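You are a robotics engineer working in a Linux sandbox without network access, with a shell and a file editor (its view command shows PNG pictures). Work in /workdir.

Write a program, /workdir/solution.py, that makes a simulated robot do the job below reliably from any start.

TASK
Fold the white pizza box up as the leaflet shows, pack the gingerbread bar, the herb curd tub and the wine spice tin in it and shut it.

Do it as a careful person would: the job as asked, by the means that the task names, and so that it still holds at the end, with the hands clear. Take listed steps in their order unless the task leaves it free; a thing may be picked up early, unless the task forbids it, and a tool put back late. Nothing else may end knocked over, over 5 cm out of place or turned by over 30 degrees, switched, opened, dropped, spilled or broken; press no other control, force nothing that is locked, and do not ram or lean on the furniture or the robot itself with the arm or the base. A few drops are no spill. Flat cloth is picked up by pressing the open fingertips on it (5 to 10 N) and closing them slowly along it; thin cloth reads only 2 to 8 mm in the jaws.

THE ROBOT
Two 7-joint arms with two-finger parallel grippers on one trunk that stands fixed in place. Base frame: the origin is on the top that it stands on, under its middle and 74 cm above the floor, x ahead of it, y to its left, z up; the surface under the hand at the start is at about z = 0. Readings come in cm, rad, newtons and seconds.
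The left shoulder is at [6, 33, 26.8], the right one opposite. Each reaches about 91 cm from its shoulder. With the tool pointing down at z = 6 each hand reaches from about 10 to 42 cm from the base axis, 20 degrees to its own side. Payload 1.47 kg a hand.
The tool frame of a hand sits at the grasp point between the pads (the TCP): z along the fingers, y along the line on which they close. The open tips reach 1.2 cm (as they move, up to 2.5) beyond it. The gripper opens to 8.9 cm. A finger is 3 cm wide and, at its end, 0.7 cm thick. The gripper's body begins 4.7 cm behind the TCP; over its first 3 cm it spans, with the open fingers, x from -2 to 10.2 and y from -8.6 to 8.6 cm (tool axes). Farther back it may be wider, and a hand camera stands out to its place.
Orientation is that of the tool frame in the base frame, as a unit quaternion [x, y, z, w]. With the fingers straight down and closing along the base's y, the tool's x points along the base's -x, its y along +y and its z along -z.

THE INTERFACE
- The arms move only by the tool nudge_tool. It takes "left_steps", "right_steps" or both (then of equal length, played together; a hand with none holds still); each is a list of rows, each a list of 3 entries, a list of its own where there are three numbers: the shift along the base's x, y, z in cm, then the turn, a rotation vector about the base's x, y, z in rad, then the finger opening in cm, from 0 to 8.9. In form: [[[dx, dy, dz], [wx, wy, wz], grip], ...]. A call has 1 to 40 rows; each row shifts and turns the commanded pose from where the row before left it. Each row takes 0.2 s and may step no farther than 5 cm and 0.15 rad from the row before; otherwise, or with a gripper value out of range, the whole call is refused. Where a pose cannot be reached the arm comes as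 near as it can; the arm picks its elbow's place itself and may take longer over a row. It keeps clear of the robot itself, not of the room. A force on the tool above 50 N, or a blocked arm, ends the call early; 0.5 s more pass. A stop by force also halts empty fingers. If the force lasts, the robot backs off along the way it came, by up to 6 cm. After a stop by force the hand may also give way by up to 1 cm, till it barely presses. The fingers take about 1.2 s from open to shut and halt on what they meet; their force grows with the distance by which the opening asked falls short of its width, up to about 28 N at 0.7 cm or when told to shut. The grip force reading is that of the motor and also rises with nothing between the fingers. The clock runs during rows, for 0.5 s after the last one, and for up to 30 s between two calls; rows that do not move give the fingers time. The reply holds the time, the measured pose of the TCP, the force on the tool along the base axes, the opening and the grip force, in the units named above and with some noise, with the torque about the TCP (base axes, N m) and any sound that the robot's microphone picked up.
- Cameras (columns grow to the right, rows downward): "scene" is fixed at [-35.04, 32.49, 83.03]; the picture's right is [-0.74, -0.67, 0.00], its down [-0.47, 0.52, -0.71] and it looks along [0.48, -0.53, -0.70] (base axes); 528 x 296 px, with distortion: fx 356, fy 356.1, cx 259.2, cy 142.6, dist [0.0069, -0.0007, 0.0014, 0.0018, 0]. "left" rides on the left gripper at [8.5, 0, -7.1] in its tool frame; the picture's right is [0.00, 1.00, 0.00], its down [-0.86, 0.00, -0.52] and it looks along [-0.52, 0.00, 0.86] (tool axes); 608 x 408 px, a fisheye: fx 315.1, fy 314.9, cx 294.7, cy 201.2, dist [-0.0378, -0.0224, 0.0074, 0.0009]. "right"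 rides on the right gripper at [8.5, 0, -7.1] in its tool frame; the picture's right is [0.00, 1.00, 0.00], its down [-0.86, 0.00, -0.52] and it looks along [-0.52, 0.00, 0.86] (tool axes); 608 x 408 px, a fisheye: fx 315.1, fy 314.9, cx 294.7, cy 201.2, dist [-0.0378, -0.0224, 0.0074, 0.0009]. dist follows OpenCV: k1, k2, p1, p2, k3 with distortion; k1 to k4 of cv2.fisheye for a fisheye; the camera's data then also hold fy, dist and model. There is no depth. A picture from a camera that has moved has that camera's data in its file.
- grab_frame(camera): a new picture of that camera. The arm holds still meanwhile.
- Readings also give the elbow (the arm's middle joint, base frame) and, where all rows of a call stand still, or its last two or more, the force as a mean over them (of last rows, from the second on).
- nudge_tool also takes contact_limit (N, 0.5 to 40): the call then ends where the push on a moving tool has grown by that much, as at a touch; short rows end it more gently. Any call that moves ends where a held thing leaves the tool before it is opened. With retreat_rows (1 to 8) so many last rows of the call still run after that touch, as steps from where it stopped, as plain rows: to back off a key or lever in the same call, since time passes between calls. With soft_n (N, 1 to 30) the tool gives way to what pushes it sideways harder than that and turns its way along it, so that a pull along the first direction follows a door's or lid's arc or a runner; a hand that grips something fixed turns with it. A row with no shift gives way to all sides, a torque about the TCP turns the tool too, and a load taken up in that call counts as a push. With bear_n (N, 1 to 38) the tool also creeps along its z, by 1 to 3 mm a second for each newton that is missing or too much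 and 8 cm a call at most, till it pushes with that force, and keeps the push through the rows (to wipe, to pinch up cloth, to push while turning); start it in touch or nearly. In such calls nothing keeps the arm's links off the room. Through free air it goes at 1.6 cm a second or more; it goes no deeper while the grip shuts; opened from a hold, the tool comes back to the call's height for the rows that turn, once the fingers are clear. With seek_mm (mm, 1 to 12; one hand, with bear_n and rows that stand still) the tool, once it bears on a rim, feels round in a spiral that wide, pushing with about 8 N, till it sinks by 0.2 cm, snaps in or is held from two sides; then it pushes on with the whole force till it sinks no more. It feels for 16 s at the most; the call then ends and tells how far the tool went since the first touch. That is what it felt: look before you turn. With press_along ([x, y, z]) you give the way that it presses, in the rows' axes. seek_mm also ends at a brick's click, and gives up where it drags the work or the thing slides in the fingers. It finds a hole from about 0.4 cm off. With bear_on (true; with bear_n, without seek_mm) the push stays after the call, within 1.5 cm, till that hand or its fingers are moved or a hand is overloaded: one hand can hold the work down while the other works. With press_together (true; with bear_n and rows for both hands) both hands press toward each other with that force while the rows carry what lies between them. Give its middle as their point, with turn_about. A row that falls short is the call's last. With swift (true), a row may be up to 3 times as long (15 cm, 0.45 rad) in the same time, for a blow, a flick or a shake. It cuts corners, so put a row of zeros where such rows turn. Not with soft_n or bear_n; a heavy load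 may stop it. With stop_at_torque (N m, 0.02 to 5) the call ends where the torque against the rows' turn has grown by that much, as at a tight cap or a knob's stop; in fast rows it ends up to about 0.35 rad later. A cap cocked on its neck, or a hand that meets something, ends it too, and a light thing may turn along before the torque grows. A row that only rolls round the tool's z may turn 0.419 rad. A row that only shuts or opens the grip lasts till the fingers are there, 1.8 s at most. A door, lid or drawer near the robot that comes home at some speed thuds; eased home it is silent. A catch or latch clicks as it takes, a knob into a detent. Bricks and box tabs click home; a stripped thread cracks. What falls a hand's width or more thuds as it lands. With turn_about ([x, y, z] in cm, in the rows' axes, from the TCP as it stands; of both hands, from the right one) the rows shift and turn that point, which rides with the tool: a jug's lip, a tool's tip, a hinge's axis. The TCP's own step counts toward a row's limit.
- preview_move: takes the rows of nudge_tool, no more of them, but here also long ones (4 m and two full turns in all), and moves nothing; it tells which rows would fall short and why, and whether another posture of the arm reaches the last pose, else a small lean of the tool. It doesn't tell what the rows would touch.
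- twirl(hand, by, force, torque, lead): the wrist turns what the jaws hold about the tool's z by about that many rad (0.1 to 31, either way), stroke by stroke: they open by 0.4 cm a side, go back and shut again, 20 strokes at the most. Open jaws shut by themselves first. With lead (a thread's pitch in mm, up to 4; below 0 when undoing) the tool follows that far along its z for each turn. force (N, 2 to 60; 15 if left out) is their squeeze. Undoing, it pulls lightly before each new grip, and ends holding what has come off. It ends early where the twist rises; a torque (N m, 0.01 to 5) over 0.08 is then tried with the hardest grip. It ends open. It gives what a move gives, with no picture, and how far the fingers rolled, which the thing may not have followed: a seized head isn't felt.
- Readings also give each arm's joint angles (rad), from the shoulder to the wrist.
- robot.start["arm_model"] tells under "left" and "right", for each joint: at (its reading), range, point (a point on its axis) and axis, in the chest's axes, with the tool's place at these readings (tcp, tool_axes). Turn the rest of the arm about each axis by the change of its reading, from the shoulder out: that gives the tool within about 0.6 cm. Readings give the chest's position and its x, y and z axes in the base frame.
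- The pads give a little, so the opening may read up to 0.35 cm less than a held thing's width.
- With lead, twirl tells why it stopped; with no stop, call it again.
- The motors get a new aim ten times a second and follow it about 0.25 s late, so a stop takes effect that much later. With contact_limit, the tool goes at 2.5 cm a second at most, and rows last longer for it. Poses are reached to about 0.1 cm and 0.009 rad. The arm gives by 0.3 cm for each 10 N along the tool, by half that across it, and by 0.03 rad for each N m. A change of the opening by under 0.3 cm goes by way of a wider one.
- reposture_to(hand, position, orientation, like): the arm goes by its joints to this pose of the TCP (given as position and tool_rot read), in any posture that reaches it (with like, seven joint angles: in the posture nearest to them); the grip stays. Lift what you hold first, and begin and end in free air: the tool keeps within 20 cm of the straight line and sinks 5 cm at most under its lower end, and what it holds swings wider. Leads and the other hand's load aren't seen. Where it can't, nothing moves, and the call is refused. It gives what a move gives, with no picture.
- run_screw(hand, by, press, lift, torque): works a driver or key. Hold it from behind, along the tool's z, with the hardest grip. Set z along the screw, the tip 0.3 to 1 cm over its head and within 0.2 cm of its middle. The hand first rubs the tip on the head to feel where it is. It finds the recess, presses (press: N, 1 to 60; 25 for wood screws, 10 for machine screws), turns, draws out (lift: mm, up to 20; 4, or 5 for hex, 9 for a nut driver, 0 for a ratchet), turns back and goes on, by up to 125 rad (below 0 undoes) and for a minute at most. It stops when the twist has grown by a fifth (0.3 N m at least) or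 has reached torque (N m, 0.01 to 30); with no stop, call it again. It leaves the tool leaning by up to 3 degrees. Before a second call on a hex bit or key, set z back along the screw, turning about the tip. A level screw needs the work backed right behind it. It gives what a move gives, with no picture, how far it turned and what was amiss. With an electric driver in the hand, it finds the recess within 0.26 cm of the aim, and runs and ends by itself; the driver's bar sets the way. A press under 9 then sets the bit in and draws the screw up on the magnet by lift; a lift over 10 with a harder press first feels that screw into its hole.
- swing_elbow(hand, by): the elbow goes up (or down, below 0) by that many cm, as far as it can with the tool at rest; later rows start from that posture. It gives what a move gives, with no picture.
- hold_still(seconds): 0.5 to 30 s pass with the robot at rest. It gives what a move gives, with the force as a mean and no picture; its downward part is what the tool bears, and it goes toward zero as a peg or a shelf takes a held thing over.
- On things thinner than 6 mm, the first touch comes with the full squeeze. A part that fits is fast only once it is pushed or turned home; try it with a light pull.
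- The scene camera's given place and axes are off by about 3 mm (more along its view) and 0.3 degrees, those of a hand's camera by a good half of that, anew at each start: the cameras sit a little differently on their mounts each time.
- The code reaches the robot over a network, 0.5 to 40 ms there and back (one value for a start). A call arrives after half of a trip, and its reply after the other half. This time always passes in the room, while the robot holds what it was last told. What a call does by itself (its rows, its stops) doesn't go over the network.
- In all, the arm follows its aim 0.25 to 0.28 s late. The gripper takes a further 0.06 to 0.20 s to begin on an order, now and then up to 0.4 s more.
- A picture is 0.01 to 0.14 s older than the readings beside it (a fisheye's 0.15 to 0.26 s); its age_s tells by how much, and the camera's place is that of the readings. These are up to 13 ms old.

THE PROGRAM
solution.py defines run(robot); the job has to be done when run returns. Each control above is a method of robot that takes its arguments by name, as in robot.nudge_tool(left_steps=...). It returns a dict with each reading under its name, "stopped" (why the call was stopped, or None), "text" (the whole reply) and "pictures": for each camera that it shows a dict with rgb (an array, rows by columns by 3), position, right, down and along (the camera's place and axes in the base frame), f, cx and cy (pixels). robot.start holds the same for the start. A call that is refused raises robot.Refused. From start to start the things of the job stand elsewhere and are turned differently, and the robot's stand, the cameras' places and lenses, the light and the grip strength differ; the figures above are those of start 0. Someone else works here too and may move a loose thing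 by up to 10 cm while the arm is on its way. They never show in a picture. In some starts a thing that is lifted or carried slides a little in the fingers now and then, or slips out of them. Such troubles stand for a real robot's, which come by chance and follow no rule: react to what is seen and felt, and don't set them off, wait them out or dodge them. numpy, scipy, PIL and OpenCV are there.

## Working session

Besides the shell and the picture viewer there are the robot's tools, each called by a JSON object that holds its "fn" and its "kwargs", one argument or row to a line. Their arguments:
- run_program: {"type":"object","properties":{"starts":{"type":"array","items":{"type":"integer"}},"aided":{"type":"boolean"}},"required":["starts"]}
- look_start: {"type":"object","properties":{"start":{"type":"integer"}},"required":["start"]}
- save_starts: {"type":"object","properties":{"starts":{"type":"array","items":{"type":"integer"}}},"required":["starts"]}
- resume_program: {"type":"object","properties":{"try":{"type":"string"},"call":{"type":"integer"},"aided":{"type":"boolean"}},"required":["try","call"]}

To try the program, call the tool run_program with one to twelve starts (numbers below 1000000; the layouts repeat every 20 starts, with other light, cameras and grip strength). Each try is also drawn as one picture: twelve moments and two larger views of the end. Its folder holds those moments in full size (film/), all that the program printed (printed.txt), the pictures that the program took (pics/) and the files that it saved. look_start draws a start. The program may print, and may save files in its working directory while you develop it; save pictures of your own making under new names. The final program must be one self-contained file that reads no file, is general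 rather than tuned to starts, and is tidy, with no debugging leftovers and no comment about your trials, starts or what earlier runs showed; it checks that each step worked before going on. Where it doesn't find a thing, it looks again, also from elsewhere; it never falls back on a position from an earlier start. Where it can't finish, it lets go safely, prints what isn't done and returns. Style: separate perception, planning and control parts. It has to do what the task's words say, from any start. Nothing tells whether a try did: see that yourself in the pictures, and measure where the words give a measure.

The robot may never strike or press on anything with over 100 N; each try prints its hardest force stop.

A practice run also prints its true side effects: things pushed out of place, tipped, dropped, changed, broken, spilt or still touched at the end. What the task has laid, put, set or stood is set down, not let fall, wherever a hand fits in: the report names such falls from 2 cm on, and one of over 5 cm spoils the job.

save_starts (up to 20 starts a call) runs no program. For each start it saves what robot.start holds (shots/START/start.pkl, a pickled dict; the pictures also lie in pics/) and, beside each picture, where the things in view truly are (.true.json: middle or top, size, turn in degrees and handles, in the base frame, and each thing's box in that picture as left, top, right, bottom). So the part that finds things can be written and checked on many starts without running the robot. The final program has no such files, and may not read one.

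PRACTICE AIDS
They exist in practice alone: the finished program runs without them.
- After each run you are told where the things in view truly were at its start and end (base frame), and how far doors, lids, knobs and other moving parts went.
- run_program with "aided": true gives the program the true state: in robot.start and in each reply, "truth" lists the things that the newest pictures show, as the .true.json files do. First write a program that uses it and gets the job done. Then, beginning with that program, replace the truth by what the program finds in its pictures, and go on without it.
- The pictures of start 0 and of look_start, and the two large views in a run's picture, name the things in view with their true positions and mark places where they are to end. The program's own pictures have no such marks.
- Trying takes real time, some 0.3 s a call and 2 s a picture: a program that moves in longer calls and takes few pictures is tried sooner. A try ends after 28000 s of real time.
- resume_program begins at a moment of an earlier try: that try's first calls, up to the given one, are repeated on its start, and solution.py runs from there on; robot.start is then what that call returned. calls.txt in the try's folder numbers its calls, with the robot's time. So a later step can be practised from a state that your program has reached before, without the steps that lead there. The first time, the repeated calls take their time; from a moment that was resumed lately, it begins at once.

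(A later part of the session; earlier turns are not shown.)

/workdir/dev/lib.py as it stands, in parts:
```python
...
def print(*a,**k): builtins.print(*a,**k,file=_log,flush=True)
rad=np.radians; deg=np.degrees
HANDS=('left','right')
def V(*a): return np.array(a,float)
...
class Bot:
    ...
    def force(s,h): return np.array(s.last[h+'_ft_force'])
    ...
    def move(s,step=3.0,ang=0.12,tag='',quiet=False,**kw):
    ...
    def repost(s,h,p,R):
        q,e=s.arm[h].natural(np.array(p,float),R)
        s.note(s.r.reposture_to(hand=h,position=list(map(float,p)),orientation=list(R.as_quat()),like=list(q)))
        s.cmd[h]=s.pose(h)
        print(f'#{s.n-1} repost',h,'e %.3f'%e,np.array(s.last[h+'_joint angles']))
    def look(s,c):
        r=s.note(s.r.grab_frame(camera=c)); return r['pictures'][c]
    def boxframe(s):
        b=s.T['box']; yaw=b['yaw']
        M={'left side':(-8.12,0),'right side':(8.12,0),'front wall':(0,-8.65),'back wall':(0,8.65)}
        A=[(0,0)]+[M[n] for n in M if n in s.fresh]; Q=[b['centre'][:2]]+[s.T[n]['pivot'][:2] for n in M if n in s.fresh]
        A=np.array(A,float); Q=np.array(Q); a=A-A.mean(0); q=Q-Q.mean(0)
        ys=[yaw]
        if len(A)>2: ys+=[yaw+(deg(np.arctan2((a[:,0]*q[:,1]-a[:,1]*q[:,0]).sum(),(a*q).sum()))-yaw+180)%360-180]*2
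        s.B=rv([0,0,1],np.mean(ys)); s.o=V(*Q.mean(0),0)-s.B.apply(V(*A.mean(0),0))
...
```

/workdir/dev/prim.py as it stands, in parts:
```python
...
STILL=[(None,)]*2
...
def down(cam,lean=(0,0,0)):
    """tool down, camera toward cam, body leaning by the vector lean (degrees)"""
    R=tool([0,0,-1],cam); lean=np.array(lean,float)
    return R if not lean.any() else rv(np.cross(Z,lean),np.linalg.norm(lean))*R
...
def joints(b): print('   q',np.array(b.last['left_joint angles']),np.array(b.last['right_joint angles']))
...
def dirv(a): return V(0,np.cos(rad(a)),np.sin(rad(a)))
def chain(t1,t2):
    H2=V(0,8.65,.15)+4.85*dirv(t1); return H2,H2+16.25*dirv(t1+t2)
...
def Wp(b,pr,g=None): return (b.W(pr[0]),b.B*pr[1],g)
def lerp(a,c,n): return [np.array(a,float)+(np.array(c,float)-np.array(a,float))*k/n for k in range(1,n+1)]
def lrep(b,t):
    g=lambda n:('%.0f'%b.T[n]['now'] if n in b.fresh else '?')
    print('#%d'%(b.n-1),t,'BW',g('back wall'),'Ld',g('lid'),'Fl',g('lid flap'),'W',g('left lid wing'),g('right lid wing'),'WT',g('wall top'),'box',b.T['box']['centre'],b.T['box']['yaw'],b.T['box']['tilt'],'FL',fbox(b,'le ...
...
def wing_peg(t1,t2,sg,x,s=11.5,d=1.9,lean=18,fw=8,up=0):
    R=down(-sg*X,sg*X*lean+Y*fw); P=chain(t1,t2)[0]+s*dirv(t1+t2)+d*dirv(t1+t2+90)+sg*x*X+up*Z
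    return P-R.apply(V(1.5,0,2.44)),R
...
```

```bash
cd /workdir; sed -n '/^def run/,$p' runs/046_start1/solution.py; cat runs/046_start1/log.txt; cat dev/l.sh dev/m.sh; ls runs/046_start1/ runs/046_start1/pics | head -40; tail -5 runs/046_start1/calls.txt
```

```text
def run(robot):
    b=Bot(robot); b.look('scene'); b.boxframe(); b.grip['left']=0; b.look('right'); b.look('left'); b.look('scene')
    b.move(left=[(b.cmd['left'][0]-V(0,0,.4),)],quiet=True)
    t=(38,11,0)
    b.move(right=[Wp(b,back(flap_grip(*t),8),5),Wp(b,flap_grip(*t),5)],quiet=True); b.move(right=[(None,None,0)],quiet=True)
    for u in ((56,48,-10),(38,20,30),(34,14,112),(38,19,60)):
        b.move(right=[Wp(b,flap_grip(*q)) for q in lerp(t,u,6)]+STILL,quiet=True); lrep(b,u); t=u
    b.move(right=[(None,None,3)],quiet=True)
    b.move(right=[Wp(b,back(flap_grip(*t),6))],quiet=True,free=True); lrep(b,'rest')
    rise(b,'left',14); b.move(right=[(V(30,-26,32),)],quiet=True); b.repost('right',V(26,-28,28),down(X))
    b.repost('left',*Wp(b,side_grip(-1,Y,9))[:2]); b.move(left=[(None,None,3.5)],quiet=True)
    b.move(left=[Wp(b,side_grip(-1,Y))],quiet=True); b.move(left=[(None,None,0)],quiet=True)
    W=[]
    for q in lerp((*b.o[:2],180),(20,0,270),10):
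        b.o=V(q[0],q[1],0); b.B=rv(Z,q[2]); W.append(Wp(b,side_grip(-1,Y)))
    b.move(left=W,quiet=True); b.move(left=[(None,None,3)],quiet=True); b.move(left=[Wp(b,side_grip(-1,Y,11))],quiet=True,free=True)
    b.move(left=[(V(22,20,24),)],quiet=True); b.look('scene'); b.boxframe(); lrep(b,'turned')
    t1,t2=b.T['back wall']['now'],b.T['lid']['now']
    for h,sg in (('left',-1),('right',1)):
        o=other(h); goto(b,o,b.W(-sg*3,-3.5,12),b.B*down(-sg*X),24); hold(b,o,(-sg*3,-3.5),down(-sg*X),0,15)
        p,R,_=Wp(b,wing_grip(t1,t2,sg,35,up=6)); b.move(**{h:[(V(p[0],p[1],26),)]},quiet=True); b.repost(h,V(p[0],p[1],26),R)
        b.move(**{h:[(p,R,6.5),(p,R,6.5),Wp(b,wing_grip(t1,t2,sg,35),6.5)]},quiet=True); b.move(**{h:[(None,None,0)]},quiet=True); b.look(h); lrep(b,'pinch'); joints(b)
        b.move(**{h:[Wp(b,wing_grip(t1,t2,sg,f)) for f in (45,60,75,90,100,112,125)]+STILL},quiet=True)
        b.look(h); lrep(b,'top'); joints(b)
        b.move(**{h:[Wp(b,wing_grip(t1,t2,sg,f)) for f in (110,95,80,68)]},quiet=True); b.move(**{h:[(None,None,2.5)]},quiet=True)
        b.move(**{h:[Wp(b,wing_grip(t1,t2,sg,68,up=8)),(V(24,-sg*22,26),)]},quiet=True,free=True); rise(b,o,14); b.move(**{o:[(V(22,sg*20,24),None)]},quiet=True); b.look('scene'); lrep(b,'rest')
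    b.boxframe()
    pack(b,'right','gingerbread bar',(0,4.3),-X,4.5,.5); lrep(b,'bar')
    pack(b,'left','herb curd tub',(3.3,-2.3),X,5.5,.8); lrep(b,'tub')
    pack(b,'left','wine spice tin',(-3.3,-2.3),X,5.3,.7)
    b.look('scene'); b.boxframe(); lrep(b,'packed')
    t=(b.T['back wall']['now'],b.T['lid']['now']); SG={'left':-1,'right':1}
    for h in HANDS: goto(b,h,*Wp(b,wing_peg(*t,SG[h],14,up=9))[:2],24)
    b.move(**{h:[(None,None,0)] for h in HANDS},quiet=True)
    b.move(**{h:[Wp(b,wing_peg(*t,SG[h],11.5,d=2.1))] for h in HANDS},quiet=True); b.look('scene'); lrep(b,'beside')
#8 (56, 48, -10) BW 57 Ld 47 Fl -10 W ? ? WT 83 box [24.1, 5.4, 0.1] 179.0 0 FL [ 2.7  0.2 30.3] FR [0.8 0.8 3.5] w 0.02 0.3
#9 (38, 20, 30) BW 37 Ld 21 Fl 29 W ? ? WT 83 box [24.1, 5.4, 0.1] 179.0 0 FL [ 2.4 -1.3 32.1] FR [-1.4 -0.5 -1.1] w 0.02 0.33
#10 (34, 14, 112) BW 35 Ld 13 Fl 112 W 0 ? WT 83 box [24.1, 5.4, 0.1] 179.0 0 FL [ 2.1 -0.5 31.4] FR [ 0.3 -3.1 -2.1] w 0.02 0.33
#11 (38, 19, 60) BW 37 Ld 20 Fl 60 W ? ? WT 83 box [24.1, 5.4, 0.1] 179.0 0 FL [ 3.2 -1.  31. ] FR [-2.7 -0.3  0.4] w 0.02 0.33
#13 rest BW 37 Ld ? Fl 57 W 0 ? WT 83 box [24.1, 5.4, 0.1] 179.0 0 FL [ 2.3 -0.6 31. ] FR [0.1 0.7 0.3] w 0.02 3.01
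#16 repost right e 0.000 [ 0.23 -0.99  0.01  2.63  0.01  1.5   0.24]
#17 repost left e 0.000 [ 0.82 -0.16 -0.    2.5   0.01  0.8  -0.78]
#25 turned BW 37 Ld 18 Fl 57 W 0 0 WT 83 box [20.1, 0.0, 0.2] -90.0 0 FL [-0.6 -0.3  0.1] FR [-0.3  0.3 -0.6] w 3.0 3.01
#27 repost right e 0.000 [ 1.16 -0.53  0.06  2.5   0.03  1.18  2.77]
hold right (3, -3.5) d 0.52 [ 5.    0.48 14.3 ] [ 1.09 -0.04  0.14  2.79  0.01  0.38  2.79]
#33 repost left e 0.000 [ 0.24 -0.52 -0.07  2.55  0.7   1.12 -0.89]
#36 pinch BW 40 Ld 14 Fl 57 W 34 ? WT 83 box [20.1, 0.1, 0.2] -90.0 0 FL [ 0.3 -0.2  0.3] FR [ 3.5  0.5 12.6] w 0.3 0.0
   q [ 0.38 -0.21 -0.02  2.68  1.02  0.76 -1.19] [ 1.09 -0.04  0.14  2.79  0.01  0.38  2.79]
#38 top BW 40 Ld 14 Fl 57 W 126 ? WT 83 box [20.2, 0.1, 0.2] -90.0 0 FL [-2.4  0.4  0.3] FR [ 1.7  1.6 11.3] w 0.3 0.0
   q [-1.05 -0.36  1.91  2.17 -0.04  1.11  1.33] [ 1.09 -0.04  0.14  2.79  0.01  0.38  2.79]
#44 rest BW 40 Ld 14 Fl 57 W 64 0 WT 83 box [20.1, 0.2, 0.2] -90.0 0 FL [-0.1  0.5 -0.1] FR [0.  0.1 0.1] w 2.48 0.0
#46 repost left e 0.000 [ 1.17 -0.54  0.06  2.5   0.03  1.18  2.78]
hold left (-3, -3.5) d 0.68 [-2.51 -1.89 16.  ] [ 1.08 -0.04  0.15  2.8   0.    0.38  2.81]
#54 repost right e 0.000 [ 0.24 -0.5  -0.07  2.54  0.7   1.13 -0.88]
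#57 pinch BW 41 Ld 14 Fl 57 W ? 34 WT 83 box [20.2, 0.1, 0.2] -90.0 0 FL [-1.9 -0.7 14.7] FR [-1.4  1.   0.8] w 0.0 0.31
   q [ 1.08 -0.04  0.15  2.8  -0.    0.37  2.81] [ 0.38 -0.21 -0.02  2.68  1.03  0.75 -1.2 ]
#59 top BW 39 Ld 15 Fl 57 W ? 124 WT 83 box [20.3, 0.1, 0.2] -90.0 0 FL [-1.1  1.8 13.2] FR [ 1.3  0.2 -0.8] w 0.0 0.31
   q [ 1.08 -0.04  0.15  2.8  -0.01  0.37  2.82] [-1.01 -0.38  1.88  2.18 -0.03  1.1   1.31]
#65 rest BW ? Ld 15 Fl 57 W 64 64 WT 83 box [20.3, 0.1, 0.2] -90.0 0 FL [0.2 0.4 0.3] FR [-0.7  0.2 -0.1] w 0.0 2.47
#67 repost right e 0.000 [-0.52 -0.56  0.02  2.52  0.01  1.19 -1.4 ]
#75 bar BW ? Ld 15 Fl 57 W 64 64 WT 83 box [20.3, 0.1, 0.2] -90.0 0 FL [0.8 0.1 0.1] FR [ 0.3 -0.8  1.3] w 0.0 5.31
#77 repost left e 0.000 [ 0.85 -1.05  0.01  2.77  0.    1.43 -0.72]
#85 tub BW 40 Ld 15 Fl 57 W 64 64 WT 83 box [20.3, 0.1, 0.2] -90.0 0 FL [-1.1  0.1 -0.2] FR [-0.1 -0.3  0.3] w 6.3 5.31
#87 repost left e 0.000 [ 0.45 -0.59  0.    2.54 -0.    1.19 -1.12]
#96 packed BW ? Ld 15 Fl 57 W 64 64 WT 83 box [20.3, 0.1, 0.2] -90.0 0 FL [-0.1 -0.2 -0.1] FR [-0.1 -0.1 -0.2] w 6.02 5.31
#98 repost left e 0.000 [ 0.3  -0.31 -0.03  2.34  0.36  1.18 -1.45]
#101 repost right e 0.000 [ 0.29 -0.3  -0.02  2.34  0.36  1.18 -1.45]
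#105 beside BW 35 Ld 15 Fl 57 W 64 64 WT 83 box [20.3, 0.1, 0.2] -90.0 0 FL [-0.7  0.2  0.2] FR [-0.1  0.8  0.7] w 0.01 0.01
#!/bin/bash
d=$(ls -d /workdir/runs/* | tail -1); [ -n "$1" ] && d=$(ls -d /workdir/runs/$(printf %03d $1)_*)
echo $d; cat $(find $d -name log.txt) | cut -c1-${2:-200} | sed 's/  */ /g; s/\[ /[/g'; tail -20 $d/printed.txt
#!/bin/bash
cd /workdir; python3 dev/mont.py $(ls runs | tail -1 | cut -c1-3 | sed 's/^0*//') "$@"
runs/046_start1/:
all.txt
calls.txt
film
film.png
log.txt
pics
printed.txt
solution.py

runs/046_start1/pics:
224_right.json
224_right.png
225_scene.json
225_scene.png
226_right.json
226_right.png
227_left.json
227_left.png
228_scene.json
228_scene.png
251_scene.json
251_scene.png
263_left.json
263_left.png
265_left.json
265_left.png
271_scene.json
271_scene.png
285_right.json
285_right.png
287_right.json
287_right.png
293_scene.json
293_scene.png
326_scene.json
326_scene.png
335_scene.json
335_scene.png
287 512.7 s reposture_to
288 513.4 s nudge_tool
289 515.2 s nudge_tool
290 516.5 s nudge_tool
291 516.5 s grab_frame
```

```bash
cd /workdir; sed -n '/^def run/,$p' runs/045_start1/solution.py; cat runs/045_start1/log.txt | tail -40
```

```text
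def run(robot):
    b=Bot(robot); b.look('scene'); b.boxframe(); b.grip['left']=0
    rise(b,'left',14); b.move(right=[(V(28,-24,26),)],quiet=True); b.repost('right',V(28,-28,22),down(X))
    b.repost('left',*Wp(b,side_grip(-1,Y,9))[:2]); b.move(left=[(None,None,3.5)],quiet=True)
    b.move(left=[Wp(b,side_grip(-1,Y))],quiet=True); b.move(left=[(None,None,0)],quiet=True); lrep(b,'pinch')
    W=[]
    for q in lerp((*b.o[:2],180),(19,0,270),10):
        b.o=V(q[0],q[1],0); b.B=rv(Z,q[2]); W.append(Wp(b,side_grip(-1,Y)))
    b.move(left=W,quiet=True); b.move(left=[(None,None,3)],quiet=True); b.move(left=[Wp(b,side_grip(-1,Y,11))],quiet=True,free=True)
    b.move(left=[(V(26,22,20),)],quiet=True); b.look('left'); b.look('scene'); b.look('right'); b.boxframe(); lrep(b,'turned'); joints(b)
    pack(b,'right','gingerbread bar',(0,4.3),-X,4.5,.5)
    b.move(right=[(V(26,-24,20),)],quiet=True)
    pack(b,'left','herb curd tub',(3.3,-2.3),X,5.5,.8)
    pack(b,'left','wine spice tin',(-3.3,-2.3),X,5.3,.7)
    b.look('left'); b.look('scene'); b.boxframe(); lrep(b,'packed'); print([(n,b.B.inv().apply(b.T[n]['centre']-b.o)) for n in b.T if n[-3:] in('bar','tub','tin')])
    t=(b.T['back wall']['now'],b.T['lid']['now']); SG={'left':-1,'right':1}
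    b.move(left=[(V(26,20,28),)],quiet=True)
    for h in HANDS: b.repost(h,*Wp(b,wing_peg(*t,SG[h],12.5,up=6))[:2])
    b.move(**{h:[(None,None,0)] for h in HANDS},quiet=True)
    b.move(**{h:[Wp(b,wing_peg(*t,SG[h],11.5))] for h in HANDS},quiet=True); b.look('scene'); b.look('left'); b.look('right'); lrep(b,'beside'); joints(b)
    b.move(**{h:[Wp(b,wing_peg(*t,SG[h],7.4))]+STILL for h in HANDS},step=.5,quiet=True); b.look('left'); lrep(b,'squeezed')
    for u in ((45,45),(62,58),(75,62),(85,66),(87,73)):
        b.move(**{h:[Wp(b,wing_peg(*q,SG[h],7.4)) for q in lerp(t,u,5)]+STILL for h in HANDS},quiet=True); b.look('left'); lrep(b,u); t=u
    b.look('scene'); joints(b)
    b.move(**{h:[Wp(b,wing_peg(*t,SG[h],9.5))]+STILL for h in HANDS},step=.5,quiet=True); b.look('left'); lrep(b,'let go')
    b.move(**{h:[Wp(b,wing_peg(*t,SG[h],12,up=8))]+STILL*8 for h in HANDS},quiet=True); b.look('left'); b.look('scene'); lrep(b,'up')
#4 repost right e 0.000 [ 0.22 -0.91  0.    2.77  0.01  1.29  0.21]
#5 repost left e 0.000 [ 0.84 -0.15 -0.02  2.49 -0.    0.8  -0.77]
#8 pinch BW 31 Ld ? Fl 53 W 58 ? WT 83 box [23.9, 5.5, 0.2] 179.0 0 FL [-0.1  0.1  1.1] FR [-0.3  0.4  0.2] w 0.25 3.0
#15 turned BW 31 Ld 34 Fl 53 W 58 56 WT 83 box [18.9, 0.0, 0.2] -90.0 0 FL [-0.2  0.7  0.1] FR [0.3 0.6 0.8] w 3.03 3.0
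   q [ 0.63 -0.91 -0.12  2.82 -0.09  1.23  0.59] [ 0.22 -0.91  0.    2.77  0.01  1.29  0.21]
#16 repost right e 0.000 [-0.47 -0.42 -0.03  2.72 -0.01  0.85 -1.38]
gingerbread bar w 4.49 [0.12, 0.01, -0.53]
  set [ 0.  -0.8 -0.3]
   q [ 0.63 -0.91 -0.11  2.82 -0.09  1.23  0.59] [ 0.17  0.15  0.88  2.59 -0.27  0.47 -0.29]
#26 repost left e 0.000 [ 0.86 -1.01  0.    3.04 -0.    1.11 -0.71]
herb curd tub w 5.48 [-0.09, 0.1, -0.26]
  set [0.6 0.3 0.9]
   q [ 3.06 -0.42 -1.85  2.54 -0.74  0.61  0.26] [ 0.17 -0.96  0.21  2.84  0.18  1.26 -1.33]
#35 repost left e 0.000 [ 0.45 -0.45 -0.    2.75  0.    0.84 -1.13]
wine spice tin w 5.28 [0.08, -0.07, -0.23]
  set [ 0.  -0.2 -0.2]
   q [ 0.72 -0.08  0.54  2.8   0.1   0.41 -0.41] [ 0.17 -0.96  0.21  2.84  0.18  1.26 -1.33]
#45 packed BW 25 Ld ? Fl ? W 56 56 WT 83 box [18.9, 0.0, 0.2] -90.0 0 FL [-0.7  0.5 -1. ] FR [ 0.3  0.6 -0.1] w 6.04 5.32
[('gingerbread bar', array([0.01, 4.44, 1.3 ])), ('herb curd tub', array([ 3.22, -2.25,  1.6 ])), ('wine spice tin', array([-3.18, -2.37,  1.4 ]))]
#47 repost left e 0.000 [ 0.37 -0.32 -0.03  2.45  0.38  1.07 -1.43]
#48 repost right e 0.000 [ 0.36 -0.32 -0.02  2.46  0.39  1.06 -1.43]
#53 beside BW 25 Ld 30 Fl 52 W 56 56 WT ? box [18.9, 0.0, 0.2] -90.0 0 FL [-0.4  0.9 -0.4] FR [ 0.3 -0.4 -0.1] w 0.0 0.0
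   q [ 0.4  -0.21 -0.02  2.54  0.45  0.88 -1.49] [ 0.39 -0.21 -0.    2.54  0.45  0.87 -1.49]
#55 squeezed BW 25 Ld 35 Fl 52 W 89 90 WT ? box [18.9, 0.1, 0.2] -90.0 0 FL [-10.2  -1.3   0.1] FR [10.5  0.7  0.2] w 0.0 0.0
#57 (45, 45) BW 42 Ld 49 Fl 52 W 94 92 WT ? box [17.7, 0.3, 0.2] -92.0 0 FL [-12.4   1.6   2.1] FR [13.5  0.9 -0.2] w 0.0 0.0
#59 (62, 58) BW 53 Ld 67 Fl 52 W 96 93 WT ? box [17.4, 0.1, 0.2] -91.0 0 FL [-11.4   1.3   3.7] FR [10.3  1.2  3.7] w 0.0 0.0
#61 (75, 62) BW ? Ld 70 Fl 52 W 103 101 WT 83 box [17.4, 0.1, 0.2] -91.0 0 FL [-4.3  0.7  0.4] FR [4.3 1.2 0.6] w 0.0 0.0
#63 (85, 66) BW ? Ld 75 Fl 52 W 103 99 WT 83 box [17.3, 0.1, 0.2] -91.0 0 FL [-5.  -0.   0.4] FR [3.6 0.  0.7] w 0.0 0.0
#65 (87, 73) BW ? Ld 83 Fl 52 W 101 99 WT 83 box [17.3, 0.1, 0.2] -91.0 0 FL [-4.9 -0.9  0.8] FR [3.7 0.9 0.8] w 0.0 0.0
   q [ 0.78 -0.68  0.29  3.08  0.8   0.67 -1.17] [ 0.77 -0.68  0.31  3.08  0.81  0.67 -1.17]
#68 let go BW ? Ld 80 Fl 52 W 99 98 WT 83 box [17.3, 0.0, 0.2] -91.0 0 FL [0.2 0.3 0.8] FR [ 0.3 -0.5  0. ] w 0.0 0.0
#71 up BW ? Ld 80 Fl 52 W 99 98 WT 83 box [17.3, 0.0, 0.2] -91.0 0 FL [-0.1  0.7 -0.4] FR [-0.6 -0.2 -0.4] w 0.0 0.0
```

```bash
cd /workdir
cat dev/lib.py dev/prim.py - > solution.py <<'E'
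def lrep2(b,t):
    lrep(b,t); print('     ears',[b.T[n]['now'] if n in b.fresh else '?' for n in ('left back ear','right back ear','left side','right side')])
def run(robot):
    b=Bot(robot); b.look('scene'); b.boxframe(); b.grip={h:0 for h in HANDS}
    t=(35,15); SG={'left':-1,'right':1}; xs=7.2
    b.move(**{h:[Wp(b,wing_peg(*t,SG[h],xs,d=2.1))]+STILL for h in HANDS},step=.5,quiet=True); b.look('scene'); lrep2(b,'squeezed')
    for u,fw in (((55,30),.3),((70,42),.6),((80,52),1),((86,62),1.2),((88,72),1.2)):
        b.move(**{h:[(lambda p:(p[0]-b.B.apply(Y)*fw,p[1],0))(Wp(b,wing_peg(*q,SG[h],xs,d=2.1))) for q in lerp(t,u,5)]+STILL for h in HANDS},quiet=True); b.look('left'); b.look('scene'); lrep2(b,u); t=u
    joints(b)
    b.move(**{h:[(b.cmd[h][0]+b.B.apply(X)*SG[h]*2.3,)]+STILL for h in HANDS},step=.5,quiet=True); b.look('left'); lrep2(b,'let go')
    b.move(**{h:[(b.cmd[h][0]+b.B.apply(X)*SG[h]*4+8*Z,)]+STILL*8 for h in HANDS},quiet=True); b.look('left'); b.look('scene'); lrep2(b,'up')
E
```

```text
(no output)
```

{"fn": "resume_program", "kwargs": {
  "try": "046_start1",
  "call": 291,
  "aided": true
}}

```text
start 1: the program ran to its end; ended at 538 s after 23 calls; force stops 0; side effects: none; picture: runs/047_start1/film.png
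truly, at the start (base frame, cm): white pizza box middle [16.6, -8.4, 0.2], turned -174.0 degrees; gingerbread bar middle [33.4, -47.8, 1.0], turned 51.0 degrees; white pizza box inside top [16.7, -8.6, 0.3], turned -174.0 degrees; herb curd tub middle [19.0, 18.1, 1.3], turned 158.0 degrees; wine spice tin middle [33.4, 19.9, 1.1], turned -19.0 degrees; leaflet middle [49.8, -11.4, 13.3], turned -93.0 degrees; white pizza box left front ear middle [26.0, 3.9, 0.2], turned to -0.0 degrees (shut 90.0, open 0.0); white pizza box left lid wing middle [28.4, -29.2, 0.2], turned to 0.0 degrees (shut 90.0, open 0.0); white pizza box left back ear middle [28.3, -18.2, 0.2], turned to 0.0 degrees (shut 90.0, open 0.0); white pizza box left side middle [27.1, -7.3, 0.2], turned to 0.0 degrees (shut 90.0, open 0.0); white pizza box lid middle [18.9, -29.9, 0.2], turned to 0.0 degrees (shut 90.0, open 0.0); white pizza box back wall middle [17.8, -19.4, 0.2], turned to -0.0 degrees (shut 90.0, open 0.0); white pizza box lid flap middle [19.9, -39.9, 0.2], turned to 0.0 degrees (shut 90.0, open 0.0); white pizza box front wall middle [15.5, 2.6, 0.2], turned to -0.0 degrees (shut 90.0, open 0.0); white pizza box wall top middle [15.2, 5.4, 0.2], turned to -0.0 degrees (shut 90.0, open 0.0); white pizza box inner wall middle [14.9, 8.0, 0.2], turned to 0.0 degrees (shut 90.0, open 0.0)
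truly, at the end (base frame, cm): white pizza box middle [19.8, 0.2, 0.2], turned -89.0 degrees; gingerbread bar middle [24.3, 0.6, 1.3], turned 92.0 degrees; white pizza box inside top [20.0, 0.2, 0.3], turned -89.0 degrees; herb curd tub middle [17.5, -3.2, 1.6], turned 160.0 degrees; wine spice tin middle [17.3, 3.5, 1.4], turned -17.0 degrees; white pizza box right side middle [20.0, -8.0, 2.6], turned to 88.8 degrees (shut 90.0, open 0.0); white pizza box left side middle [19.6, 8.3, 2.6], turned to 89.4 degrees (shut 90.0, open 0.0); white pizza box right front ear middle [11.6, -5.3, 2.6], turned to 89.6 degrees (shut 90.0, open 0.0); white pizza box left lid wing middle [33.1, 9.0, 11.9], turned to 64.4 degrees (shut 90.0, open 0.0); white pizza box right lid wing middle [33.5, -8.0, 11.9], turned to 63.9 degrees (shut 90.0, open 0.0); white pizza box wall top middle [11.5, 0.0, 5.0], turned to 82.6 degrees (shut 90.0, open 0.0); white pizza box left back ear middle [28.2, 5.8, 2.6], turned to 85.7 degrees (shut 90.0, open 0.0); white pizza box right back ear middle [28.5, -5.1, 2.6], turned to 85.0 degrees (shut 90.0, open 0.0); white pizza box inner wall middle [11.8, 0.0, 2.7], turned to 96.5 degrees (shut 90.0, open 0.0); white pizza box front wall middle [11.1, 0.0, 2.6], turned to 89.4 degrees (shut 90.0, open 0.0); white pizza box lid middle [34.8, 0.5, 11.1], turned to 27.7 degrees (shut 90.0, open 0.0)
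truly, parts that move: white pizza box left front ear turns from 90 (shut) to 0 (open) degrees: -0 at the start, -0 to 89.6 on the way, 89.6 at the end; white pizza box left lid wing turns from 90 (shut) to 0 (open) degrees: 0 at the start, 0 to 125.7 on the way, 64.4 at the end; white pizza box left back ear turns from 90 (shut) to 0 (open) degrees: 0 at the start, 0 to 90 on the way, 85.7 at the end; white pizza box left side turns from 90 (shut) to 0 (open) degrees: 0 at the start, 0 to 89.9 on the way, 89.4 at the end; white pizza box lid turns from 90 (shut) to 0 (open) degrees: 0 at the start, 0 to 61.2 on the way, 27.7 at the end; white pizza box back wall turns from 90 (shut) to 0 (open) degrees: -0 at the start, -0 to 90.5 on the way, 75 at the end; white pizza box lid flap turns from 90 (shut) to 0 (open) degrees: 0 at the start, -10 to 111.8 on the way, 56.6 at the end; white pizza box front wall turns from 90 (shut) to 0 (open) degrees: -0 at the start, -0 to 89.5 on the way, 89.4 at the end
```

```bash
cd /workdir; dev/l.sh; cat dev/mont.py; ls runs/047*/pics | grep png
```

```text
/workdir/runs/047_start1
#3 squeezed BW 34 Ld 15 Fl 57 W 104 102 WT ? box [20.3, 0.1, 0.2] -89.0 0 FL [-4.8 -0.1 0.3] FR [3.9 0.3 0.7] w 0.02 0.0
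 ears [85.2, 84.5, 89.8, 89.4]
#6 (55, 30) BW 53 Ld 30 Fl 57 W 103 103 WT ? box [20.1, 0.0, 0.2] -89.0 0 FL [-3.7 -0.8 0.5] FR [4.1 -0.5 1.8] w 0.02 0.0
 ears [87.1, 86.7, 89.8, 89.4]
#9 (70, 42) BW 70 Ld 39 Fl 57 W 100 104 WT 83 box [20.1, 0.1, 0.2] -89.0 0 FL [-3.5 0.3 -0.2] FR [2.2 -0.2 1.1] w 0.02 0.0
 ears [88.3, 88.1, 89.8, 89.4]
#12 (80, 52) BW 85 Ld 43 Fl 57 W 99 100 WT 83 box [20.1, 0.1, 0.2] -89.0 0 FL [-2.4 -1.6 -0.3] FR [2.6 1. 0.8] w 0.02 0.0
 ears [89.2, 89.2, 89.8, 89.4]
#15 (86, 62) BW 90 Ld 51 Fl 57 W 99 100 WT 83 box [19.9, 0.1, 0.2] -89.0 0 FL [-2.1 0.4 0.2] FR [2.9 0.1 0.3] w 0.02 0.0
 ears [90.0, 90.0, 89.8, 89.4]
#18 (88, 72) BW 90 Ld 61 Fl 57 W 98 99 WT 83 box [19.8, 0.2, 0.2] -89.0 0 FL [-1.3 -0.7 0.8] FR [2.6 -0.8 0.4] w 0.02 0.0
 ears [89.9, 89.9, 89.8, 89.4]
 q [0.73 -0.68 0.35 3.08 0.84 0.69 -1.2 ] [0.74 -0.64 0.33 3.07 0.85 0.66 -1.22]
#20 let go BW ? Ld 52 Fl 57 W 64 64 WT 83 box [19.8, 0.2, 0.2] -89.0 0 FL [-0.4 0. 0.7] FR [1. -0.4 0.6] w 0.02 0.0
 ears [88.5, '?', 89.4, 88.8]
#23 up BW ? Ld 28 Fl 57 W 64 64 WT 83 box [19.8, 0.2, 0.2] -89.0 0 FL [0. 0.2 0.4] FR [0.6 -0.4 0.6] w 0.02 0.0
 ears [85.7, 85.0, 89.4, 88.8]
import sys,cv2,numpy as np,glob,os
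# usage: mont.py run scale cols names...
run=glob.glob('/workdir/runs/%03d_*'%int(sys.argv[1]))[0]; sc=float(sys.argv[2]); cols=int(sys.argv[3])
fs=[f for f in sorted(glob.glob(run+'/pics/*.png')) if not os.path.basename(f).startswith('000')]
if len(sys.argv)>4:
    if sys.argv[4]=='film': fs=sorted(glob.glob(run+'/film/*.png')); sel=sys.argv[5:]
    elif sys.argv[4]=='own': fs=sorted(f for f in glob.glob(run+'/*.png')+glob.glob(run+'/*/*.png') if '/pics/' not in f and '/film' not in f); sel=sys.argv[5:]
    else: sel=sys.argv[4:]
    if sel: fs=[fs[int(i)] for i in sel]
ims=[]
for f in fs:
    im=cv2.imread(f)
    if f.endswith(('_left.png','_right.png')) and '/pics/' in f: im=cv2.rotate(im,cv2.ROTATE_180)
    im=cv2.resize(im,None,fx=sc,fy=sc,interpolation=cv2.INTER_CUBIC if sc>1 else cv2.INTER_AREA)
    cv2.putText(im,os.path.basename(f)[:-4],(4,16),0,.5,(0,255,255),1); ims.append(im)
h=max(i.shape[0] for i in ims); w=max(i.shape[1] for i in ims)
ims=[cv2.copyMakeBorder(i,0,h-i.shape[0],0,w-i.shape[1],0) for i in ims]
while len(ims)%cols: ims.append(np.zeros_like(ims[0]))
cv2.imwrite('/workdir/tmp/a.png',np.vstack([np.hstack(ims[i:i+cols]) for i in range(0,len(ims),cols)]))
print(len(fs),'pictures')
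338_scene.png
339_scene.png
341_scene.png
343_left.png
344_scene.png
346_left.png
347_scene.png
349_left.png
350_scene.png
352_left.png
353_scene.png
355_left.png
356_scene.png
358_left.png
360_left.png
361_scene.png
```

```bash
cd /workdir; dev/m.sh 1.2 2 2 3 9 11 12 13
```

```text
6 pictures
```

View /workdir/tmp/a.png

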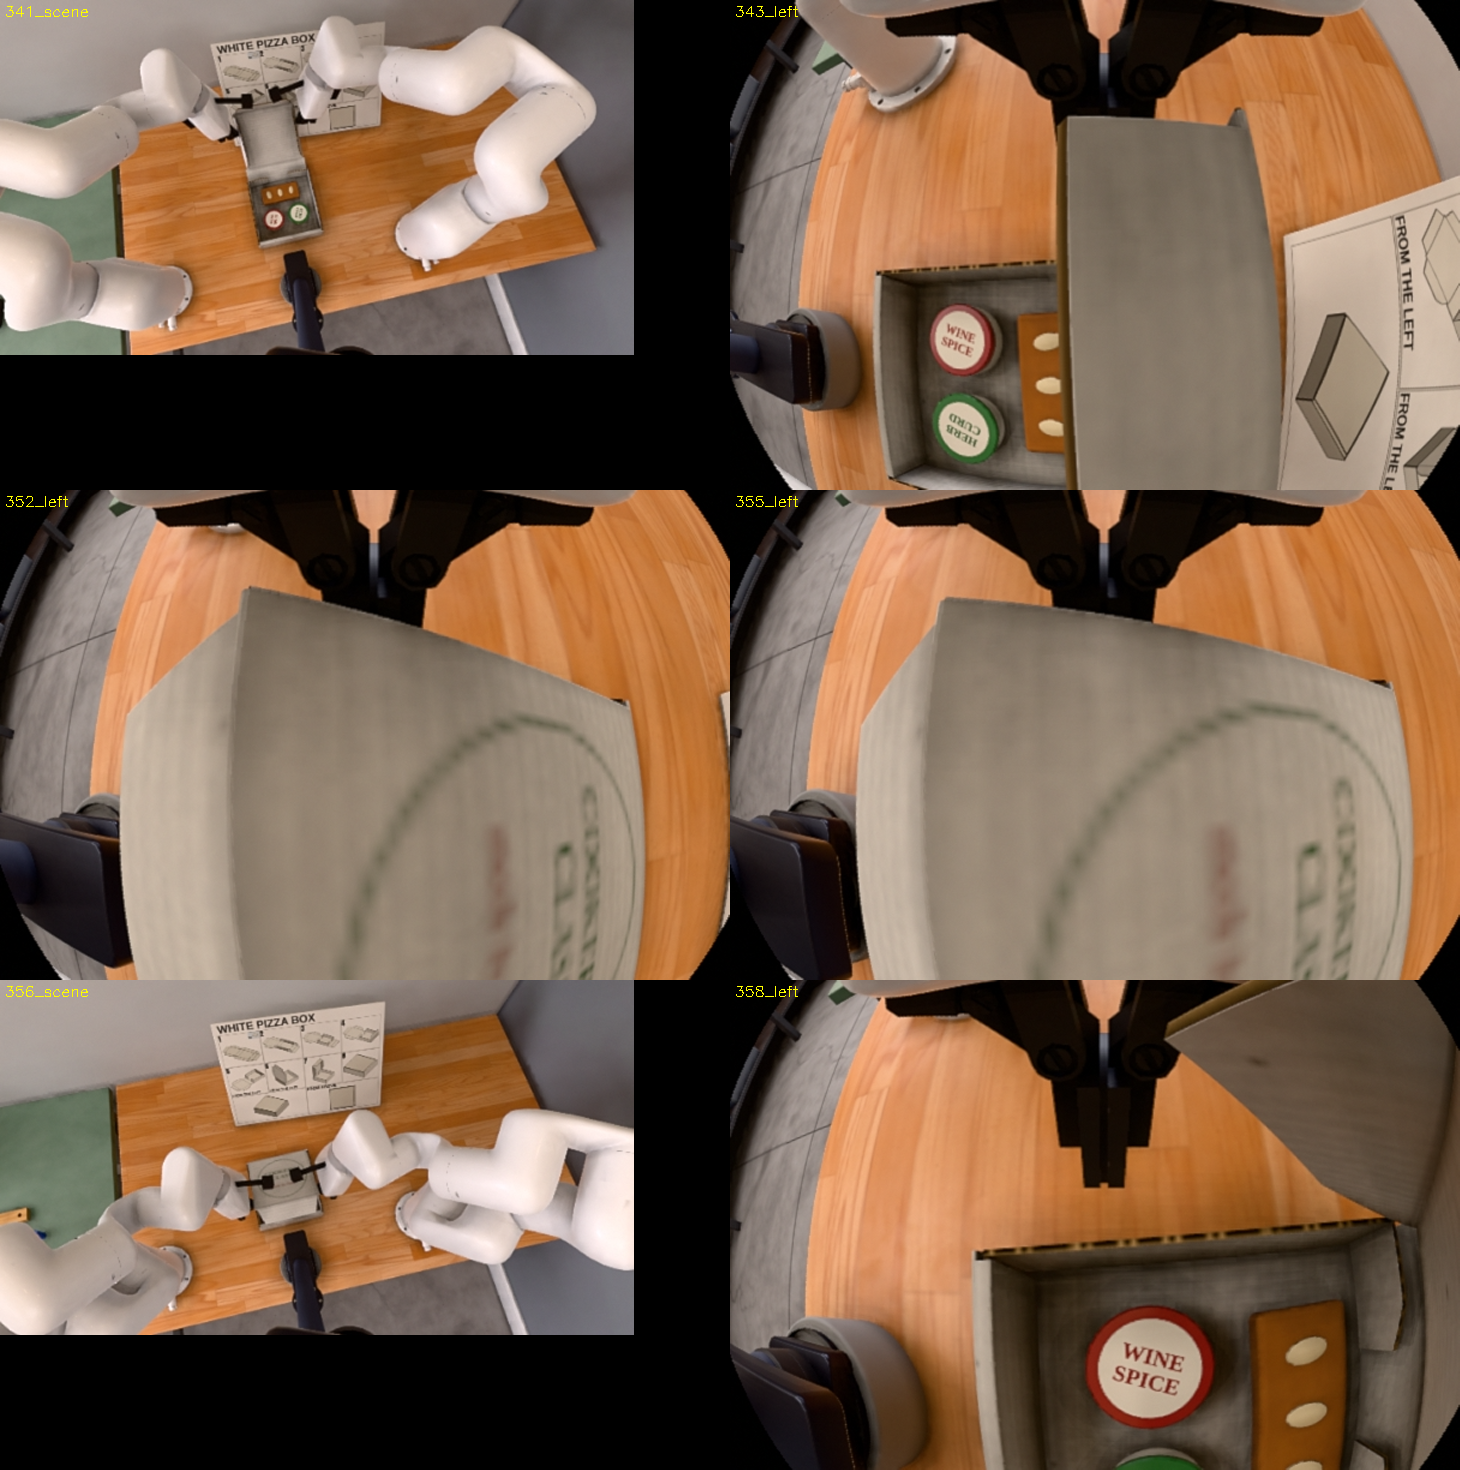

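```bash
cd /workdir; cat dev/lib.py dev/prim.py - > solution.py <<'E'
def lrep2(b,t):
    lrep(b,t); print('     ears',[b.T[n]['now'] if n in b.fresh else '?' for n in ('left back ear','right back ear','left side','right side')])
def run(robot):
    b=Bot(robot); b.look('scene'); b.boxframe(); b.grip={h:0 for h in HANDS}
    t=(35,15); SG={'left':-1,'right':1}; xs=6.9; d=1.3
    b.move(**{h:[Wp(b,wing_peg(*t,SG[h],11.5,d=d,lean=14))] for h in HANDS},quiet=True)
    b.move(**{h:[Wp(b,wing_peg(*t,SG[h],xs,d=d,lean=14))]+STILL for h in HANDS},step=.5,quiet=True); b.look('scene'); lrep2(b,'squeezed')
    for u,fw in (((55,30),.2),((72,44),.3),((86,56),.3),((90,66),.3),((90,73),.3)):
        b.move(**{h:[(lambda p:(p[0]-b.B.apply(Y)*fw,p[1],0))(Wp(b,wing_peg(*q,SG[h],xs,d=d,lean=14))) for q in lerp(t,u,5)]+STILL for h in HANDS},quiet=True); b.look('scene'); lrep2(b,u); t=u
    joints(b); b.look('left'); lrep2(b,'down')
    b.move(**{h:[(b.cmd[h][0]+b.B.apply(X)*SG[h]*2.6,)]+STILL for h in HANDS},step=.5,quiet=True); b.look('left'); lrep2(b,'let go')
    b.move(**{h:[(b.cmd[h][0]+b.B.apply(X)*SG[h]*4+8*Z,)]+STILL*8 for h in HANDS},quiet=True); b.look('left'); b.look('scene'); lrep2(b,'up')
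    robot.hold_still(seconds=20); b.look('left'); b.look('scene'); lrep2(b,'later')
E
```

```text
(no output)
```

{"fn": "resume_program", "kwargs": {
  "try": "046_start1",
  "call": 291,
  "aided": true
}}

```text
start 1: the program ran to its end; ended at 557 s after 23 calls; force stops 1, the hardest at 53 N; side effects: none; picture: runs/048_start1/film.png
truly, at the start (base frame, cm): white pizza box middle [16.6, -8.4, 0.2], turned -174.0 degrees; gingerbread bar middle [33.4, -47.8, 1.0], turned 51.0 degrees; white pizza box inside top [16.7, -8.6, 0.3], turned -174.0 degrees; herb curd tub middle [19.0, 18.1, 1.3], turned 158.0 degrees; wine spice tin middle [33.4, 19.9, 1.1], turned -19.0 degrees; leaflet middle [49.8, -11.4, 13.3], turned -93.0 degrees; white pizza box left front ear middle [26.0, 3.9, 0.2], turned to -0.0 degrees (shut 90.0, open 0.0); white pizza box left lid wing middle [28.4, -29.2, 0.2], turned to 0.0 degrees (shut 90.0, open 0.0); white pizza box left back ear middle [28.3, -18.2, 0.2], turned to 0.0 degrees (shut 90.0, open 0.0); white pizza box left side middle [27.1, -7.3, 0.2], turned to 0.0 degrees (shut 90.0, open 0.0); white pizza box lid middle [18.9, -29.9, 0.2], turned to 0.0 degrees (shut 90.0, open 0.0); white pizza box back wall middle [17.8, -19.4, 0.2], turned to -0.0 degrees (shut 90.0, open 0.0); white pizza box lid flap middle [19.9, -39.9, 0.2], turned to 0.0 degrees (shut 90.0, open 0.0); white pizza box front wall middle [15.5, 2.6, 0.2], turned to -0.0 degrees (shut 90.0, open 0.0); white pizza box wall top middle [15.2, 5.4, 0.2], turned to -0.0 degrees (shut 90.0, open 0.0); white pizza box inner wall middle [14.9, 8.0, 0.2], turned to 0.0 degrees (shut 90.0, open 0.0)
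truly, at the end (base frame, cm): white pizza box middle [19.6, 0.1, 0.2], turned -90.0 degrees; gingerbread bar middle [23.5, 0.5, 1.3], turned 86.0 degrees; white pizza box inside top [19.8, 0.1, 0.3], turned -90.0 degrees; herb curd tub middle [17.3, -3.1, 1.6], turned 158.0 degrees; wine spice tin middle [17.3, 3.6, 1.4], turned -19.0 degrees; white pizza box right side middle [19.6, -8.0, 2.6], turned to 91.0 degrees (shut 90.0, open 0.0); white pizza box left side middle [19.6, 8.2, 2.6], turned to 91.3 degrees (shut 90.0, open 0.0); white pizza box right lid wing middle [34.0, -8.5, 11.5], turned to 63.8 degrees (shut 90.0, open 0.0); white pizza box left lid wing middle [34.1, 8.5, 11.5], turned to 65.7 degrees (shut 90.0, open 0.0); white pizza box wall top middle [11.3, 0.2, 5.0], turned to 82.6 degrees (shut 90.0, open 0.0); white pizza box right back ear middle [28.0, -5.3, 2.5], turned to 87.2 degrees (shut 90.0, open 0.0); white pizza box left back ear middle [28.1, 5.5, 2.5], turned to 87.6 degrees (shut 90.0, open 0.0); white pizza box inner wall middle [11.6, 0.2, 2.7], turned to 96.5 degrees (shut 90.0, open 0.0); white pizza box front wall middle [10.9, 0.2, 2.6], turned to 89.5 degrees (shut 90.0, open 0.0); white pizza box lid middle [35.4, 0.1, 10.5], turned to 26.9 degrees (shut 90.0, open 0.0); white pizza box lid flap middle [37.8, 0.0, 19.6], turned to 57.1 degrees (shut 90.0, open 0.0)
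truly, parts that move: white pizza box left front ear turns from 90 (shut) to 0 (open) degrees: -0 at the start, -0 to 89.6 on the way, 89.6 at the end; white pizza box left lid wing turns from 90 (shut) to 0 (open) degrees: 0 at the start, 0 to 117.4 on the way, 65.7 at the end; white pizza box left back ear turns from 90 (shut) to 0 (open) degrees: 0 at the start, 0 to 100.4 on the way, 87.6 at the end; white pizza box left side turns from 90 (shut) to 0 (open) degrees: 0 at the start, 0 to 91.6 on the way, 91.3 at the end; white pizza box lid turns from 90 (shut) to 0 (open) degrees: 0 at the start, 0 to 58.5 on the way, 26.9 at the end; white pizza box back wall turns from 90 (shut) to 0 (open) degrees: -0 at the start, -0 to 62.9 on the way, 62.9 at the end; white pizza box lid flap turns from 90 (shut) to 0 (open) degrees: 0 at the start, 0 to 61.3 on the way, 57.1 at the end; white pizza box front wall turns from 90 (shut) to 0 (open) degrees: -0 at the start, -0 to 89.5 on the way, 89.5 at the end
```

```bash
cd /workdir; dev/l.sh
```

```text
/workdir/runs/048_start1
#4 squeezed BW 34 Ld 16 Fl 57 W 116 110 WT ? box [20.2, 0.1, 0.2] -90.0 0 FL [-11.3 0.6 0.7] FR [9.6 -0.7 -0.3] w 0.02 0.0
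 ears [85.1, 84.5, 89.8, 89.4]
#6 (55, 30) BW 49 Ld 30 Fl 57 W 117 109 WT 83 box [19.1, 0.5, 0.2] -91.0 0 FL [-5.7 -0.5 0.3] FR [6.4 0.6 1.4] w 0.02 0.0
 ears [86.8, 86.4, 89.8, 89.4]
#8 (72, 44) BW 63 Ld 43 Fl 57 W 114 100 WT 83 box [19.1, 0.5, 0.2] -91.0 0 FL [-2.6 0.6 -0.8] FR [2.4 -0.2 2.2] w 0.02 0.0
 ears [87.8, 87.6, 89.8, 89.4]
#10 (86, 56) BW ? Ld 49 Fl 57 W 107 97 WT 83 box [19.2, 0.5, 0.2] -91.0 0 FL [-2. 0.2 1.7] FR [2.5 0.8 -0.7] w 0.02 0.0
 ears [88.7, 88.6, 89.8, 89.4]
#12 (90, 66) BW ? Ld 58 Fl 57 W 106 95 WT 83 box [19.3, 0.4, 0.1] -91.0 0 FL [-6.1 -6.6 21. ] FR [3.2 -4.8 7.8] w 0.02 0.0
 ears [100.4, 107.5, 90.4, 90.4]
#13 l [-8.71 -2.66 11.12] e2.03 F [-5.1 -1.8 4.9] w 0.02 | o [5. 1. 3.] STOP ['stopped in row 7 (left hand): the force on the tool passed its limit at 53 N (the readings are from after the stop); th
#13 r [8.81 -2.61 10.37] e1.28 F [4.6 0.7 2.6] w 0.0 | o [-5. -2. 5.] STOP ['stopped in row 7 (left hand): the force on the tool passed its limit at 53 N (the readings are from after the stop); the
#14 (90, 73) BW ? Ld 58 Fl 57 W 107 96 WT 83 box [19.6, 0.3, 0.2] -90.0 0 FL [-5.1 -1.8 4.9] FR [4.6 0.7 2.6] w 0.02 0.0
 ears ['?', 113.2, 91.6, 91.6]
 q [0.74 -0.72 0.32 3.04 0.72 0.72 -1.12] [0.73 -0.67 0.32 3.03 0.75 0.7 -1.15]
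#15 down BW ? Ld 58 Fl 57 W 107 96 WT 83 box [19.6, 0.3, 0.2] -90.0 0 FL [-5.1 -1.8 4.9] FR [4.6 0.7 2.6] w 0.02 0.0
 ears ['?', 113.2, 91.6, 91.6]
#17 let go BW ? Ld 47 Fl 61 W 66 64 WT 83 box [19.6, 0.1, 0.2] -90.0 0 FL [0.5 -0. 0.7] FR [0.3 -0.1 0.6] w 0.02 0.0
 ears [88.9, 88.8, 91.3, 91.0]
#20 up BW ? Ld ? Fl ? W 66 64 WT 83 box [19.6, 0.1, 0.2] -90.0 0 FL [-0.6 -0.6 -1. ] FR [0.1 -0.7 0.4] w 0.02 0.0
 ears [87.6, 87.2, 91.3, 91.0]
#22 later BW ? Ld ? Fl ? W 66 64 WT 83 box [19.6, 0.1, 0.2] -90.0 0 FL [-0.6 -0.6 -1. ] FR [0.1 -0.7 0.4] w 0.02 0.0
 ears [87.6, 87.2, 91.3, 91.0]
```

```bash
cd /workdir
cat dev/lib.py dev/prim.py - > solution.py <<'E'
def lrep2(b,t):
    lrep(b,t); print('     ears',[b.T[n]['now'] if n in b.fresh else '?' for n in ('left back ear','right back ear','left side','right side')], b.T['lid']['pivot'] if 'lid' in b.fresh else '')
def peg(t1,t2,sg,x,s=10.5,d=2.0,lean=5,fw=0,up=0,bias=0):
    R=down(sg*X,sg*X*lean+Y*fw); P=chain(t1,t2)[0]+s*dirv(t1+t2)+d*dirv(t1+t2+90)+sg*x*X+up*Z-Y*bias
    return P-R.apply(V(-1.5,0,2.44)),R
def run(robot):
    b=Bot(robot); b.look('scene'); b.boxframe(); b.grip={h:0 for h in HANDS}
    t=(35,15); SG={'left':-1,'right':1}; xs=7.15
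    b.move(**{h:[(b.cmd[h][0]+b.B.apply(X)*SG[h]*8+6*Z,)] for h in HANDS},quiet=True)
    for h in HANDS: b.repost(h,*Wp(b,peg(*t,SG[h],17,up=6))[:2])
    b.move(**{h:[Wp(b,peg(*t,SG[h],12))] for h in HANDS},quiet=True); b.look('scene'); lrep2(b,'beside')
    b.move(**{h:[Wp(b,peg(*t,SG[h],xs))]+STILL for h in HANDS},step=.5,quiet=True); b.look('scene'); lrep2(b,'squeezed'); t=(35,15,0)
    for u in ((55,30,.4),(72,42,1),(86,52,1.6),(90,62,2.0),(90,73,2.2)):
        b.move(**{h:[Wp(b,peg(q[0],q[1],SG[h],xs,bias=q[2])) for q in lerp(t,u,5)]+STILL for h in HANDS},quiet=True); b.look('scene'); lrep2(b,u); t=u
        if max(b.force(h)[2] for h in HANDS)>12: break
    joints(b)
    b.move(**{h:[(b.cmd[h][0]+b.B.apply(X)*SG[h]*2.6,)]+STILL for h in HANDS},step=.5,quiet=True); b.look('scene'); lrep2(b,'let go')
    b.move(**{h:[(b.cmd[h][0]+b.B.apply(X)*SG[h]*4+8*Z,)]+STILL*8 for h in HANDS},quiet=True); b.look('scene'); lrep2(b,'up')
E
```

```text
(no output)
```

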